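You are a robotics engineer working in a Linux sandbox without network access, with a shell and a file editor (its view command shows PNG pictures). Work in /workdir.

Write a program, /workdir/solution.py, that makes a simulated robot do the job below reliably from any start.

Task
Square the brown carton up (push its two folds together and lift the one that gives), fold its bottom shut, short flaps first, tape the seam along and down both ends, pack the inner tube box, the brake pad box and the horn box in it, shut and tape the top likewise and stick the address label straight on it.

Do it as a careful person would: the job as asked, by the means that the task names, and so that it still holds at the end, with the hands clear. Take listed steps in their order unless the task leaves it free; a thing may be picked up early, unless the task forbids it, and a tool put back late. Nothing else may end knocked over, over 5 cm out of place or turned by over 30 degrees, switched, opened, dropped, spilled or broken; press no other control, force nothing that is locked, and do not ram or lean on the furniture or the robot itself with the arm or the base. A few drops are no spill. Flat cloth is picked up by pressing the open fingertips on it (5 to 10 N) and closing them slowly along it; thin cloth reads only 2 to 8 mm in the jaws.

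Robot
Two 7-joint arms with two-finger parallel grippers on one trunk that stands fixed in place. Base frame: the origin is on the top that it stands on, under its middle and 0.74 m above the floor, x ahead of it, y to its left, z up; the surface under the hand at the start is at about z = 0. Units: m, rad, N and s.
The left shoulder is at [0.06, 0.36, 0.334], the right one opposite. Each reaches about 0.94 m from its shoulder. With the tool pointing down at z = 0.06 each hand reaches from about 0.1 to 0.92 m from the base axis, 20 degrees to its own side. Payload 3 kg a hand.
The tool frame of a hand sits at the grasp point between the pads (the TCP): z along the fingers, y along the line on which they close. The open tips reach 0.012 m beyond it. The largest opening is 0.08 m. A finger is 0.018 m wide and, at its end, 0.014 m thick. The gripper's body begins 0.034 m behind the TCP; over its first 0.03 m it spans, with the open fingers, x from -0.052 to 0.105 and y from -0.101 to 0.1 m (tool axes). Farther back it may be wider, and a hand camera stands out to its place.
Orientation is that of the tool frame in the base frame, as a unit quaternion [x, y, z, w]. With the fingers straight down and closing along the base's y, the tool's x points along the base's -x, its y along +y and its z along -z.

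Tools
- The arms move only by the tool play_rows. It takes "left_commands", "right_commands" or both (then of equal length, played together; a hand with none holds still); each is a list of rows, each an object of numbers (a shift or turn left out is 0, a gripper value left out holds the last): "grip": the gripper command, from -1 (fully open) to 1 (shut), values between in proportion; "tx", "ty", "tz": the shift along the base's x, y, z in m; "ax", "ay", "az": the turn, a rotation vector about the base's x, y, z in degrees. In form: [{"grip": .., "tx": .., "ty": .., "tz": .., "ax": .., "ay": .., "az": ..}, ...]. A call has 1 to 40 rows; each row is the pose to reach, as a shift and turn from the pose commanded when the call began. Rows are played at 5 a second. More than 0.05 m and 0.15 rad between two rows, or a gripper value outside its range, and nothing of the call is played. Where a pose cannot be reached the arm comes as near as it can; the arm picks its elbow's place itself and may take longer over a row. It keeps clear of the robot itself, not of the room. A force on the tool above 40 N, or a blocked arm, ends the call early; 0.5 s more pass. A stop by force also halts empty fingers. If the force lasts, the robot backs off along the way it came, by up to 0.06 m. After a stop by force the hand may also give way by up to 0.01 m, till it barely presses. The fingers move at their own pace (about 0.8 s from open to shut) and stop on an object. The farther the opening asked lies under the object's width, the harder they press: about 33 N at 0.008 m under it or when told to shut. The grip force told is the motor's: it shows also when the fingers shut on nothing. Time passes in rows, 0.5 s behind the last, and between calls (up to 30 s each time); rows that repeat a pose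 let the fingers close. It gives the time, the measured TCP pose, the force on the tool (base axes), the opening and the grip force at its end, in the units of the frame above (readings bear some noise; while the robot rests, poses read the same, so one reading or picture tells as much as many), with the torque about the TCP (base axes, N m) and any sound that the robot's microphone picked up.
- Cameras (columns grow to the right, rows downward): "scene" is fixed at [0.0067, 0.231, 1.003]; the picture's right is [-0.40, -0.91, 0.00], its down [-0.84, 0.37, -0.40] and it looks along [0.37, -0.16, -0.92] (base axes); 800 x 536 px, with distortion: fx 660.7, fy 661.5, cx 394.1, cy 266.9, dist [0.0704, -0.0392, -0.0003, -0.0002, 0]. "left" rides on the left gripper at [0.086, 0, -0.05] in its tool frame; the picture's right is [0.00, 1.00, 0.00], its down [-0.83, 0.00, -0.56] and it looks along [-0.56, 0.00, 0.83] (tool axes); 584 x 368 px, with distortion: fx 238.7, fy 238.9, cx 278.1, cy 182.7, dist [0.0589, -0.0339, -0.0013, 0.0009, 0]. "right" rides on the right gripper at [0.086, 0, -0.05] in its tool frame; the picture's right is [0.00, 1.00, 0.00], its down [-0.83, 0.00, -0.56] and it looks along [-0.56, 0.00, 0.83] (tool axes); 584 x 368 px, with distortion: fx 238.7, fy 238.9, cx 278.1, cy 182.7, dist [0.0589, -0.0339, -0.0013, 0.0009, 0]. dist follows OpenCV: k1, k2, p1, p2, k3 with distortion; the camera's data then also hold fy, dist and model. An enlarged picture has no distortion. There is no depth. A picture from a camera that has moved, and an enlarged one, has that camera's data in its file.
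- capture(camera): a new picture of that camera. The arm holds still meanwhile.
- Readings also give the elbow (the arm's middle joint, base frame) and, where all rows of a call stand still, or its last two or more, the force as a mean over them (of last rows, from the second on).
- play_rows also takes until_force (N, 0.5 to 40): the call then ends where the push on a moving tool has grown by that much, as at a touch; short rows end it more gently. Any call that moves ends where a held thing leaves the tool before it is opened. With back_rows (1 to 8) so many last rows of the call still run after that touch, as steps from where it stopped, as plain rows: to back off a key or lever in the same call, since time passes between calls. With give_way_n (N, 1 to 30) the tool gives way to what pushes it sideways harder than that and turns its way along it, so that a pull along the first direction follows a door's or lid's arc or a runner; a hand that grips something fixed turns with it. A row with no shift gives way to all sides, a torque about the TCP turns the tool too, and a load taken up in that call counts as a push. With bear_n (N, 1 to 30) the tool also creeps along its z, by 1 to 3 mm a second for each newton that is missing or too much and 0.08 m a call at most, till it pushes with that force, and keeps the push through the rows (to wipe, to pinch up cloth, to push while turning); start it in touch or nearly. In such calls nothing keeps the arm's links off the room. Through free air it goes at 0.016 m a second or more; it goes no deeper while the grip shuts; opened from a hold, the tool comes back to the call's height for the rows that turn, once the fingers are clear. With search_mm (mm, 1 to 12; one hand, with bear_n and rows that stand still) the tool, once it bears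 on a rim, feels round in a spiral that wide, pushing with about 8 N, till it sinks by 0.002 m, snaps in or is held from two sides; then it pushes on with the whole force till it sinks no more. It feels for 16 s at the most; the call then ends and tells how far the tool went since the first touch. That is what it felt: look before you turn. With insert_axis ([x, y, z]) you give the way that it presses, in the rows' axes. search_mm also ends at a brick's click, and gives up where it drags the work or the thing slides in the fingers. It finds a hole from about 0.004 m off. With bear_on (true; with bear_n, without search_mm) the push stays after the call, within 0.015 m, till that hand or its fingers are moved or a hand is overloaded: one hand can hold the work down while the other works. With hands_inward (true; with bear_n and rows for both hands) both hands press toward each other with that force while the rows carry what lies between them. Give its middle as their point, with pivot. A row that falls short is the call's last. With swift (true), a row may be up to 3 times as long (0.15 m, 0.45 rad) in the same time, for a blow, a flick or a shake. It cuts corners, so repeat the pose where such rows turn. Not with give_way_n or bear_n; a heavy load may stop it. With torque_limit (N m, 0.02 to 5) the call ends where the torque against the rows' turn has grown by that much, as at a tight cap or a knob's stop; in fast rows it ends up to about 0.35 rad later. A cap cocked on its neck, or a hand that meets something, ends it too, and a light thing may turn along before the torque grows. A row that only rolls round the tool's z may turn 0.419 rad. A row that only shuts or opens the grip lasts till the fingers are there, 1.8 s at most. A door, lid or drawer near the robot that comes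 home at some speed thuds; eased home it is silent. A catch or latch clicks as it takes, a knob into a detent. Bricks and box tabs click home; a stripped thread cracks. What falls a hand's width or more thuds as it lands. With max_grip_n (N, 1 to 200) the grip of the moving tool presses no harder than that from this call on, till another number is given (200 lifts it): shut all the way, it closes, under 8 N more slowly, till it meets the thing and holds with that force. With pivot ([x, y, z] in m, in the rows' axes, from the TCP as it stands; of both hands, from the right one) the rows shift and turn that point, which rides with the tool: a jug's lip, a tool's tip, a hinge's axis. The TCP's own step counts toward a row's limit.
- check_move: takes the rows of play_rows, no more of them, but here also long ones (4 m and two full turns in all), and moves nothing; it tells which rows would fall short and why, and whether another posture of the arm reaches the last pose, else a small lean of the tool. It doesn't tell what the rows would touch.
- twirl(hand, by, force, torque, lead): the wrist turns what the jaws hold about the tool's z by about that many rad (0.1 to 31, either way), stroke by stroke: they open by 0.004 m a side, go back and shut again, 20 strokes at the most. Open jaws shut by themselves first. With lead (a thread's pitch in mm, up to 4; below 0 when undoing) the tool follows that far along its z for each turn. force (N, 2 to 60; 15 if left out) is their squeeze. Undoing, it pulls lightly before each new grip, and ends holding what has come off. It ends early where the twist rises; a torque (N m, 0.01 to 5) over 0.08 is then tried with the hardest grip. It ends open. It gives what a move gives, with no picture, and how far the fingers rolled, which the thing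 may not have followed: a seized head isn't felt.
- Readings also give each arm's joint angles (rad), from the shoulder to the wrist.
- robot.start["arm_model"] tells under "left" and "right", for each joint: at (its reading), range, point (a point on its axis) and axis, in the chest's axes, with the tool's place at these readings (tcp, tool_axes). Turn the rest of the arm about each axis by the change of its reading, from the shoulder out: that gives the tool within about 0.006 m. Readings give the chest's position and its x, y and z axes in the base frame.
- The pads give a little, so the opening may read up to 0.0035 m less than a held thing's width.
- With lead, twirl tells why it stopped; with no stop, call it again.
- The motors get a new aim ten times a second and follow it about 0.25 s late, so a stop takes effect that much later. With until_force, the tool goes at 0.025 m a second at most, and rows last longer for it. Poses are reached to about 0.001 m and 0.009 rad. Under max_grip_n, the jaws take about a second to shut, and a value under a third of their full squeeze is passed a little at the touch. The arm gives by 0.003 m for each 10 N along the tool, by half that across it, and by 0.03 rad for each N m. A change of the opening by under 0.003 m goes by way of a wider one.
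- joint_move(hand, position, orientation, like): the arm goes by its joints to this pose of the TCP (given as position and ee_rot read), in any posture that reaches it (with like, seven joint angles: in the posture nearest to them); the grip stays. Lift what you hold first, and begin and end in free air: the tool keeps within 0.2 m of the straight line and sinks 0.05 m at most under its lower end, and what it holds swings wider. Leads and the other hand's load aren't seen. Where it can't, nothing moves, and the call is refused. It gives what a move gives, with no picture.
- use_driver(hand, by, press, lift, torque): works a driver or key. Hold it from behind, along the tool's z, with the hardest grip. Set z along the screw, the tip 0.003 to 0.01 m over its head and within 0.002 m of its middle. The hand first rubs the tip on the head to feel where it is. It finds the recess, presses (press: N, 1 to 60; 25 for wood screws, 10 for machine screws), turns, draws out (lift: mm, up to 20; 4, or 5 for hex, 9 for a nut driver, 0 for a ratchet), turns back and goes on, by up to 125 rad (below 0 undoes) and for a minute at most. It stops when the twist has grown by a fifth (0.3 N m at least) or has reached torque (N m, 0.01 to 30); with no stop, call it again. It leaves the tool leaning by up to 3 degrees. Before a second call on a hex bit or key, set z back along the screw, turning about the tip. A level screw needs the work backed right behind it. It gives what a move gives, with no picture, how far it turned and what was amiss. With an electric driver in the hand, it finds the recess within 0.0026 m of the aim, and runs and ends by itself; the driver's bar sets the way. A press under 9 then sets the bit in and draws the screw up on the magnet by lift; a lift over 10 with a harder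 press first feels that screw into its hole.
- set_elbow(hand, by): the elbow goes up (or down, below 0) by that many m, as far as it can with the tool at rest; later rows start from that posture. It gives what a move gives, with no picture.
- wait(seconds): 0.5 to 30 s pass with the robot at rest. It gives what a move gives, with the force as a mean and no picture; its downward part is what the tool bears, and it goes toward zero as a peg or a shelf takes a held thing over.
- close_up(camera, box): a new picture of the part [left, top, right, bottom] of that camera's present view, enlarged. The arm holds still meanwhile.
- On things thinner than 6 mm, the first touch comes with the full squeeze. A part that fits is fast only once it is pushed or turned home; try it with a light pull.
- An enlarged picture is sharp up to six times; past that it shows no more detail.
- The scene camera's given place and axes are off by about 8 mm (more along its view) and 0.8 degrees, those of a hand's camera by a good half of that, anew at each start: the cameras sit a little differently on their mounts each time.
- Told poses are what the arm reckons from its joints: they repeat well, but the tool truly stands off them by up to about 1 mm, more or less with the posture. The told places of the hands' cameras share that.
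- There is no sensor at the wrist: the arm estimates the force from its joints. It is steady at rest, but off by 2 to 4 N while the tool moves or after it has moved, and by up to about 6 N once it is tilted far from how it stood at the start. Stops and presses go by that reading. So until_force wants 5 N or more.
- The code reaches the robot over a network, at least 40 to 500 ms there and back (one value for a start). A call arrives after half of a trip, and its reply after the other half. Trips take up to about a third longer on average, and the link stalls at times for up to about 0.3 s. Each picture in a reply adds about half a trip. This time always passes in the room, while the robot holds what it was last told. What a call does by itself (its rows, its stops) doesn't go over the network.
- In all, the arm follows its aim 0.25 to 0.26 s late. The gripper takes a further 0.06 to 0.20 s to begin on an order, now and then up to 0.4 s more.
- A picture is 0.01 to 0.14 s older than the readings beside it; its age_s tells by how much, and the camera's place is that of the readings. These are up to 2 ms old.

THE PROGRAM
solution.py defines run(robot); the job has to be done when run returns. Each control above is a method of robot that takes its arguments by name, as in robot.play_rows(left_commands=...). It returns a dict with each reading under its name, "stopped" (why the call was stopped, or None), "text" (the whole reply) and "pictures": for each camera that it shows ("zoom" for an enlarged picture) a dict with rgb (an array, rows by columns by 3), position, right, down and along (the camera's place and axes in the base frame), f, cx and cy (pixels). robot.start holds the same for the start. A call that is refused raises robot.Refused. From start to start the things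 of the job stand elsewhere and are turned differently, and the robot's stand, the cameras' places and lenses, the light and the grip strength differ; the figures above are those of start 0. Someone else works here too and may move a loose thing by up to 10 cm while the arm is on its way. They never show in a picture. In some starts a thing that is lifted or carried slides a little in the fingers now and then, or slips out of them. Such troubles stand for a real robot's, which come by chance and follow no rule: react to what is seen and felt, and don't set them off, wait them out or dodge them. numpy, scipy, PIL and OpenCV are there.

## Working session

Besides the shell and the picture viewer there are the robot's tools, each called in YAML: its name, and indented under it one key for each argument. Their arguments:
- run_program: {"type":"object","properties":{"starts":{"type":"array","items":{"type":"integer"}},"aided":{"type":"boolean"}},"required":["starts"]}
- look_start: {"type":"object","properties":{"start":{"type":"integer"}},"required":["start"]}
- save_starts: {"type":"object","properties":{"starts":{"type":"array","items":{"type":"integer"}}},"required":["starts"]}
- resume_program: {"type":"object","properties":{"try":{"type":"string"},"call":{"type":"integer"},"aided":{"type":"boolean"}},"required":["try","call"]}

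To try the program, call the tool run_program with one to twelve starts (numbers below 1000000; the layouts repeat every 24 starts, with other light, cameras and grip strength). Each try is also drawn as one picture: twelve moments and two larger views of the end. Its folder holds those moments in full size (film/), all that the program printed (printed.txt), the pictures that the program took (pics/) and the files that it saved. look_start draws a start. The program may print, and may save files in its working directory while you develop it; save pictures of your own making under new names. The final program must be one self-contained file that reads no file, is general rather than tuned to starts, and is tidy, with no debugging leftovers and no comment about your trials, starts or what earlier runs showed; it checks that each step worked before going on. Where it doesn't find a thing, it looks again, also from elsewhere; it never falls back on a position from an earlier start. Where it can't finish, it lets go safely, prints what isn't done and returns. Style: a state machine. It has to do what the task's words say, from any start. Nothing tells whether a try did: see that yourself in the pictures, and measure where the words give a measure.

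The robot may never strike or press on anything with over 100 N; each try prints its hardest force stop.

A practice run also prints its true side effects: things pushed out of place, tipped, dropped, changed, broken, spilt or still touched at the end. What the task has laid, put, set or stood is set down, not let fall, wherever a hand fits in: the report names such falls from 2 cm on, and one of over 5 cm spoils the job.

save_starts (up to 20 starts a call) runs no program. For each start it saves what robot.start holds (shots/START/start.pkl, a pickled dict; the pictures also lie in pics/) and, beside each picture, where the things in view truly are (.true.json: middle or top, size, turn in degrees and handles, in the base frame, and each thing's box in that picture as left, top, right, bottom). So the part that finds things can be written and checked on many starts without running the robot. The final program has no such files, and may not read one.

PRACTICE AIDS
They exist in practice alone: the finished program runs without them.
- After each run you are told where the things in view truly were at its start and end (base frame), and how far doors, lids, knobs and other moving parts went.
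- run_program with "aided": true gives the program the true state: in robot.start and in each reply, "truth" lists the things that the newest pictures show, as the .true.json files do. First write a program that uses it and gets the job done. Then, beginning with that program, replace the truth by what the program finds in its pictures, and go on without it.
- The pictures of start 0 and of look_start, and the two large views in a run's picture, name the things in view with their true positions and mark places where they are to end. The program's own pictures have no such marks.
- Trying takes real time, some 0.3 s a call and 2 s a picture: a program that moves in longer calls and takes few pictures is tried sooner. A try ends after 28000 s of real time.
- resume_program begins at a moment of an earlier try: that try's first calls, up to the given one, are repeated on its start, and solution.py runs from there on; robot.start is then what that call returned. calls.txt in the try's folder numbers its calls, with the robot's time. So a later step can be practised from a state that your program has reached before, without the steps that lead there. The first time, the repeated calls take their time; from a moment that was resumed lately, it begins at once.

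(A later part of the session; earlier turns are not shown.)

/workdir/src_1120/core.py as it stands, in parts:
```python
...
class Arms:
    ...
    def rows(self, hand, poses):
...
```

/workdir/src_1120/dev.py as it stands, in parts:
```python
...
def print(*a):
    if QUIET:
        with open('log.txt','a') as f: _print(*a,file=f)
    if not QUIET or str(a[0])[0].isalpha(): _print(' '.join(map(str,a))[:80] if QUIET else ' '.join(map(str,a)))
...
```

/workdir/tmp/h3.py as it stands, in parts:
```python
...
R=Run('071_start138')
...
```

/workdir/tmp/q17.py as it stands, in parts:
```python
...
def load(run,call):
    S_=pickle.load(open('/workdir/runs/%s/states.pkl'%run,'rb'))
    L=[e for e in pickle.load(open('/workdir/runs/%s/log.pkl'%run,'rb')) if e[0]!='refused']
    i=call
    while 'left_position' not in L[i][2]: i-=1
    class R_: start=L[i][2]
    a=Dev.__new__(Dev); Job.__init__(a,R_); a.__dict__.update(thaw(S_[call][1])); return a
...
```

View /workdir/tmp/m.png

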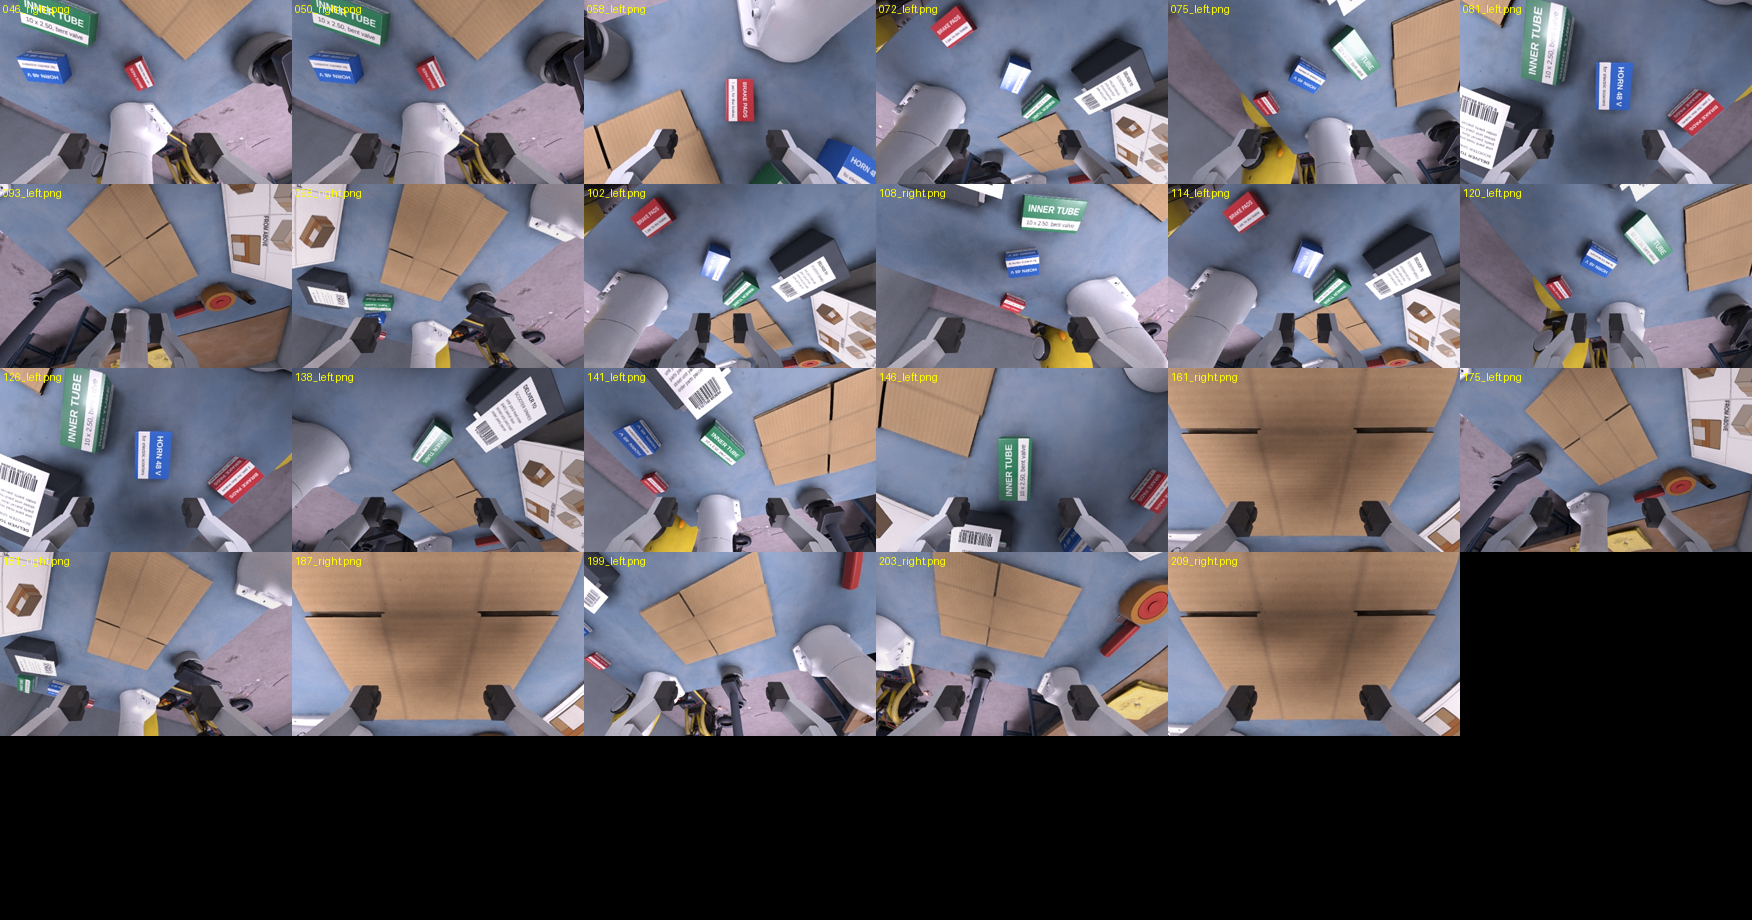

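View /workdir/tmp/m1.png

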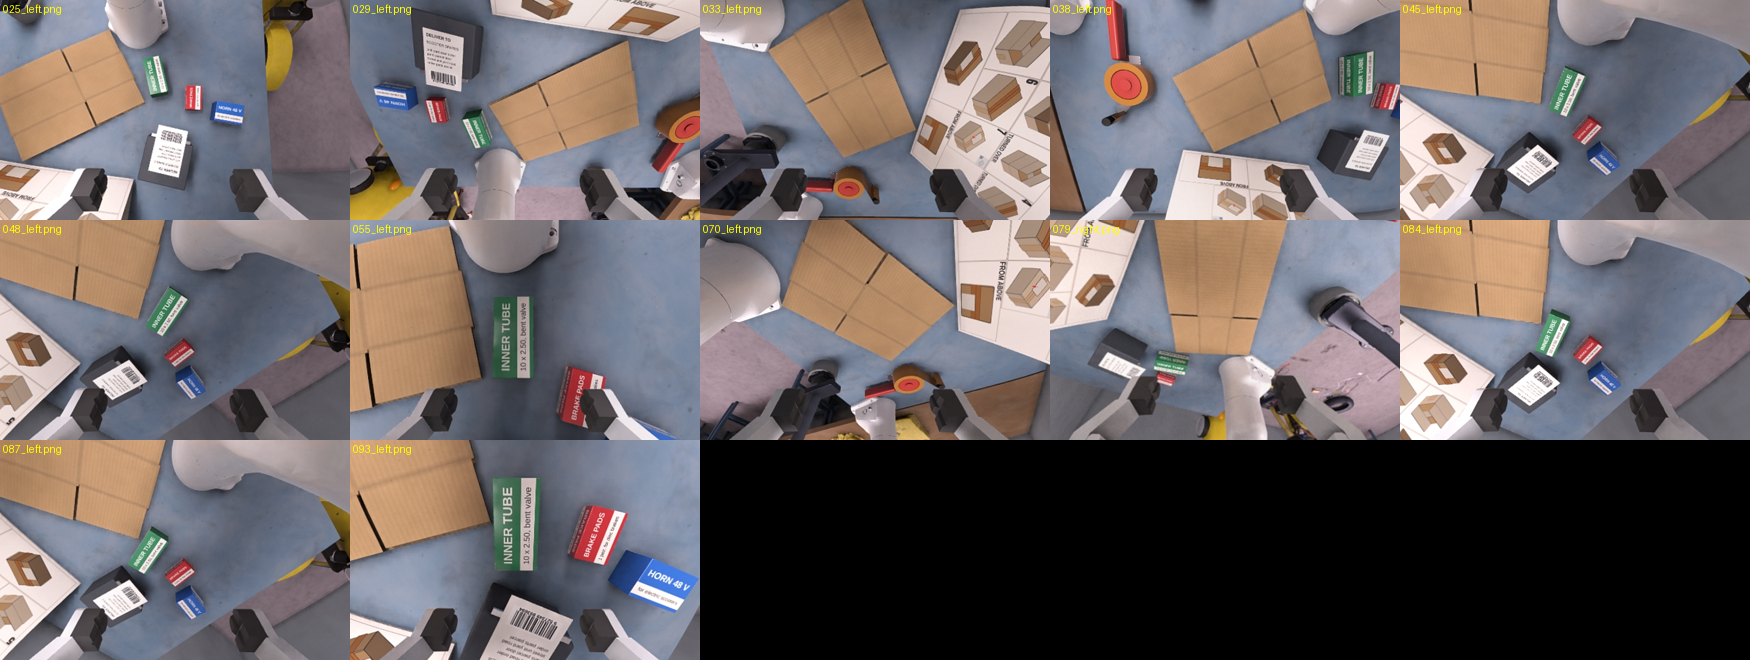

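```bash
cd /workdir/tmp && cat > k5.py <<'E'
import pickle,numpy as np,glob,sys
from scipy.spatial.transform import Rotation as Rot
np.set_printoptions(precision=0,suppress=True,linewidth=220)
for d in sorted(glob.glob('/workdir/runs/071*'))+sorted(glob.glob('/workdir/runs/068*')):
    L=[e for e in pickle.load(open(d+'/log.pkl','rb')) if e[0]!='refused']
    for i,(n,k,r) in enumerate(L[:330]):
        hs=[h for h in ('left','right') if h+'_commands' in k]
        if n=='play_rows' and len(hs)==1:
            h=hs[0]; rows=k[h+'_commands']
            if abs(rows[-1]['tz']+.012)<1e-4 and r[h+'_position'][2]<.03 and r[h+'_width']>.07:
                q=L[i+1][2]; m=L[i+1][1][h+'_commands']; R=Rot.from_quat(r[h+'_ee_rot']).as_matrix()
                print(d[-8:],i,h[0],np.array(r[h+'_position'])*1e3,'z',R[:,2]*100,'y',R[:,1]*100,'F',np.array(r[h+'_wrist_force']),'->',np.array(q[h+'_position'])*1e3,np.array(q[h+'_wrist_force']),'d',np.array([m[-1]['tx'],m[-1]['ty']])*1e3,(q['stopped'] or '')[:16])
E
python3 k5.py
```

```text
start128 110 l [280. -56.  25.] z [  -0.    0. -100.] y [92. 40.  0.] F [-2.  8. 20.] -> [330. -91.  25.] [-6.  3. 18.] d [ 50. -35.] 
start132 129 l [366. -61.  25.] z [  -0.    0. -100.] y [100.  -6.  -0.] F [-4.  7. 17.] -> [348. -89.  25.] [ 3.  7. 16.] d [-21. -29.] 
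start133 147 l [276. -28.  25.] z [   0.    0. -100.] y [ 99. -16.   0.] F [-2.  6. 19.] -> [330. -91.  25.] [-3.  6. 16.] d [ 54. -63.] 
start134 62 l [336. 103.  25.] z [  -0.    0. -100.] y [90. 44.  0.] F [-6.  5. 22.] -> [332.  31.  25.] [ 2.  8. 19.] d [ -6. -73.] 
start135 116 l [234.  12.  25.] z [  -0.   -0. -100.] y [ 96. -30.   0.] F [-3.  5. 20.] -> [330. -91.  25.] [-4.  4. 16.] d [  96. -102.] 
start136 81 l [362. -51.  25.] z [   0.    0. -100.] y [100.  -9.  -0.] F [-5.  7. 20.] -> [334. -90.  25.] [ 3.  6. 18.] d [-32. -39.] 
start137 125 l [315. 124.  25.] z [   1.   -0. -100.] y [39. 92.  0.] F [-4.  6. 22.] -> [331.  46.  25.] [ 1. 10. 22.] d [ 15. -79.] 
start138 62 l [331. 144.  25.] z [   0.    0. -100.] y [ 97. -24.   0.] F [-7.  2. 23.] -> [332. 139.  25.] [-4. -0.  1.] d [ -1. -98.] stopped in row 3
start138 82 l [331. 138.  25.] z [  -0.   -0. -100.] y [ 97. -23.   0.] F [-6.  2. 25.] -> [331.  46.  25.] [-3.  6. 21.] d [ -1. -93.] 
start139 122 r [257. -57.  25.] z [   0.    0. -100.] y [100.  10.   0.] F [ 0. -5. 24.] -> [300. 135.  25.] [-1. -8. 19.] d [ 43. 191.] 
start140 110 r [273. 155.  25.] z [   0.   -0. -100.] y [32. 95.  0.] F [-4. -7. 18.] -> [330.  49.  25.] [-4.  7. 16.] d [  57. -110.] 
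start141 150 l [293.  -8.  25.] z [   0.   -0. -100.] y [98. 19. -0.] F [-0.  6. 19.] -> [329. -31.  25.] [-5.  4. 18.] d [ 38. -22.] 
start142 95 l [227. -23.  25.] z [   0.   -0. -100.] y [100.  10.   0.] F [-2.  5. 23.] -> [328. -47.  25.] [-8.  1. 20.] d [103. -22.] 
8_start0 102 l [315. -36.  25.] z [  -0.    0. -100.] y [98. 18.  0.] F [-5.  6. 22.] -> [ 331. -135.   25.] [-2.  8. 17.] d [ 15. -98.] 
8_start1 136 l [334. -30.  25.] z [   0.    0. -100.] y [99. 14.  0.] F [-5.  5. 21.] -> [333. -89.  25.] [ 1.  7. 18.] d [ -4. -60.] 
_start10 87 r [297. 174.  25.] z [   0.    0. -100.] y [97. 26.  0.] F [-3. -6. 17.] -> [329.  49.  25.] [-4.  9. 16.] d [  34. -129.] 
_start12 104 l [368. -62.  26.] z [   0.   -0. -100.] y [100.  -7.   0.] F [-4.  8. 23.] -> [349. -90.  26.] [ 4.  7. 20.] d [-23. -29.] 
_start13 115 l [276. -27.  25.] z [   0.    0. -100.] y [ 99. -16.   0.] F [-4.  7. 22.] -> [330. -90.  25.] [-3.  6. 18.] d [ 54. -63.] 
_start15 80 l [234.  12.  25.] z [  -0.   -0. -100.] y [ 96. -30.  -0.] F [-2.  7. 21.] -> [239.   6.  25.] [1. 1. 1.] d [  97. -102.] stopped in row 3
_start15 100 l [236.   8.  24.] z [   0.    0. -100.] y [ 96. -29.   0.] F [-2.  6. 22.] -> [330. -91.  25.] [-4.  5. 16.] d [ 94. -98.] 
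_start16 81 l [362. -54.  25.] z [   0.    0. -100.] y [100.  -9.   0.] F [-3.  4. 21.] -> [334. -90.  25.] [ 3.  7. 18.] d [-32. -37.] 
_start18 61 l [332. 143.  25.] z [   0.    0. -100.] y [ 97. -24.   0.] F [-0.  7. 23.] -> [331.  45.  25.] [-0.  8. 22.] d [ -2. -98.] 
8_start3 87 l [304. -25.  24.] z [  -0.    0. -100.] y [100.   4.  -0.] F [-3.  6. 20.] -> [330. -90.  24.] [-2.  7. 18.] d [ 26. -66.] 
8_start7 155 l [327. -61.  25.] z [   0.   -0. -100.] y [95. 32. -0.] F [-3.  8. 19.] -> [332. -90.  24.] [ 0.  7. 17.] d [  3. -29.] 
8_start9 77 l [269. -79.  25.] z [   0.    0. -100.] y [100.  -8.   0.] F [-2.  7. 20.] -> [329. -34.  25.] [-5. -3. 16.] d [61. 49.] 
```

```bash
cd /workdir && md5sum solution.py && grep -n "0.0058\|DRAGGING" src/job.py && cat fin.sh && wc -l solution.py
```

```text
92128a93bf30e0c84cfc4d41dcd51e98  solution.py
17:DRAGGING = (2, 0.025), (3, 0.003), (5, 0.008), (6, 0.025)
176:            self.follow(self.begin(name, plans, touching=(name,), tries=len(plans), enough=0.015), *DRAGGING)
426:            spots = [vec(along, across, 0.0058 - place.p[2]) for along in (0, 0.07, -0.07) for across in (0, 0.07)]
427:            self.follow(self.begin_on_carton(drag_plans(self.carton, place, spots, OPEN), tries=200), *DRAGGING)
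#!/bin/sh
cd /workdir; ./mk.sh src/core.py src/kin.py src/nav.py src/eye.py src/things.py src/look.py src/plans.py src/job.py
awk 'length>120{print FNR":"$0}' solution.py; python3 -c "import solution" && md5sum solution.py
2426 solution.py
```

```bash
cd /workdir && sed -n 405,440p src/job.py && grep -n "def drag_plans" -A28 src/plans.py && grep -n "def follow" -A25 src/job.py src/nav.py src/core.py | head -60
```

```text
                    found.append((cost + abs(place.p[0] - 0.335), place, plan, points, sorted(blocking)))
        return [entry[1:] for entry in sorted(found, key=lambda entry: entry[0])]

    def make_room(self):
        """Move what is in the way, and bring the flat carton to where both folds can be reached."""
        if self.carton.corner > 10:
            return "square"
        for place, plan, points, blocking in self.squaring_places():
            gone = {key: None for name in blocking + ["carton"] for key in self.things[name].blocks(name)}
            keep_clear = np.concatenate([points, WORK_ZONE])
            reached = self.choose([plan], instead=gone)[0] > 0.008
            if reached and ("gun" not in blocking or any(self.gun_places(keep_clear))):
                break
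        else:
            raise Trouble("there is no room to square the carton up")
        boxes = [name for name in blocking if name in BOXES]
        if boxes:
            self.move_box(boxes, keep_clear)
        elif blocking:
            self.park_gun(keep_clear)
        elif place is not self.carton:
            spots = [vec(along, across, 0.0058 - place.p[2]) for along in (0, 0.07, -0.07) for across in (0, 0.07)]
            self.follow(self.begin_on_carton(drag_plans(self.carton, place, spots, OPEN), tries=200), *DRAGGING)
            if np.linalg.norm(self.expect(place, self.carton).p - place.p) > 0.015:
                raise Trouble("the flat carton did not follow the fingers")
            return "square"
        return "make_room" if blocking else "square"

    def square(self):
        carton = self.carton
        others = [block for name, block in self.blocks.items() if name != "carton"]
        options = sorted(square_plans(carton), key=lambda o: o[0] + 0.5 * abs(carton.p[1] + 0.08 - o[1]))
        options = [option for option in options if room_to(others, overfolded(carton, option[1]).points()) > 0.002]
        plan = self.begin_on_carton([plan for _, _, plan in options], enough=0.015)
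        shift = next(shift for _, shift, option in options if option is plan)
        self.follow(plan, (2, 0.03), (3, 0.01), (4, 0.003))
18:def drag_plans(start, goal, points, grip, leans=(0, 20)):
19-    """Fingertips press on one of these points of a thing and slide it; a lean below 0 lowers the camera."""
20-    stages, plans = [Pose(start.p, start.R).toward(Pose(goal.p, goal.R), t) for t in (0, 0.5, 1)], []
21-    for point, tilt, way in itertools.product(points, leans, range(0, 360, 45)):
22-        press = touch(point, Z, lean(heading(way), tilt, -heading(way)), grip)
23-        poses = [press.on(stage.p, stage.R) for stage in stages]
24-        plans += [{hand: [raised(poses[0], 0.07), raised(poses[0], 0.012)] + poses + [raised(poses[-1], 0.07)]}
25-                  for hand in HANDS]
26-    return plans
27-
28-
29-def square_plan(carton, shift, across):
30-    """The fingers push the folds together and the right one lifts its fold, on to where the carton will stay square."""
31-    along = carton.along
32-    fold = carton.p * (1, 1, 0) - (0.115 + 0.08 * math.cos(rad(carton.corner))) * along + across * carton.across
33-
34-    def stage(corner, press, over=0.0):
35-        c, s = math.cos(rad(corner)), math.sin(rad(corner))
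36-        foot = fold + shift * (1 - max(c, 0)) * along
37-        height = np.interp(corner, (12, 20, 40, 50, 60, 70), (0.0035, 0.005, 0.0053, 0.0075, 0.01, 0.016))
38-        wall = max(0, height - 0.006) * c / s - CARD * s * (corner > 45)
39-        return (leaning(foot + (press + wall) * along + height * Z, -along, np.interp(corner, (40, 75), (8, 32))),
40-                leaning(foot + (0.23 + 0.16 * c - press) * along + (0.003 + over + 0.16 * s) * Z, along, 8, -1))
41-
42-    start = max(FLAT, carton.corner)
43-    rising = [stage(start, -0.01)] + [stage(a, np.interp(a, (12, 35), (0.007, 0.002)))
44-                                      for a in (start, 6, 12, 20, 30, 40, 50, 60, 70, 80, 90, 96) if a >= start]
45-    left, right = map(list, zip(*rising))
46-    left += [left[-1].moved(-0.01 * along), left[-1].moved(0.14 * (Z - along))]
src/job.py:50:    def follow(self, plan, *legs):
src/job.py-51-        """Play a plan in legs: the waypoint that each ends before, the length of its steps, the seconds to stay."""
src/job.py-52-        first = 1
src/job.py-53-        for last, step, *stay in legs:
src/job.py-54-            paths = {h: path[first:last] for h, path in plan.items() if path[first:last]}
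src/job.py-55-            self.go(**paths, step=step, spin=min(0.13, 7 * step), hold=1)
src/job.py-56-            if stay:
src/job.py-57-                self.wait(*stay)
src/job.py-58-            first = last
src/job.py-59-
src/job.py-60-    def expect(self, carton, *others):
src/job.py-61-        """Look whether the carton is now as expected, or like one of the others."""
src/job.py-62-        self.note("carton", carton)
src/job.py-63-        return self.find("carton", others=others)
src/job.py-64-
src/job.py-65-    def centre(self, spot=SPOT, within=0.012):
src/job.py-66-        """Shift the carton to the spot, square to the robot, if it is not there."""
src/job.py-67-        carton, goal = self.carton, self.carton.aligned(spot)
src/job.py-68-        if (np.abs([*(carton.p - goal.p)[:2], carton.yaw - goal.yaw]) > within * vec(1, 2, 6)).any():
src/job.py-69-            awkward = self.choose(shift_plans(carton, goal), ("carton",), {"carton": None}, 0.006)[0] < 0.005
src/job.py-70-            plans = shift_plans(carton, goal, awkward)
src/job.py-71-            plan = self.begin_on_carton(plans, tries=64, enough=0.015 if awkward else 0.025)
src/job.py-72-            self.follow(plan, (2, 0.02), (3, 0.006), (-1, 0.008), (None, 0.03))
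src/job.py-73-            self.expect(goal, carton)
src/job.py-74-
src/job.py-75-    def crowds(self, name):
```

```bash
cd /workdir && cp -r src src_1320 && sed -i 's/0.0058 - place.p\[2\]/0.0066 - place.p[2]/' src/job.py && ./fin.sh
```

```text
bd0d06d56d01f635c11d22dc7c4e7131  solution.py
```

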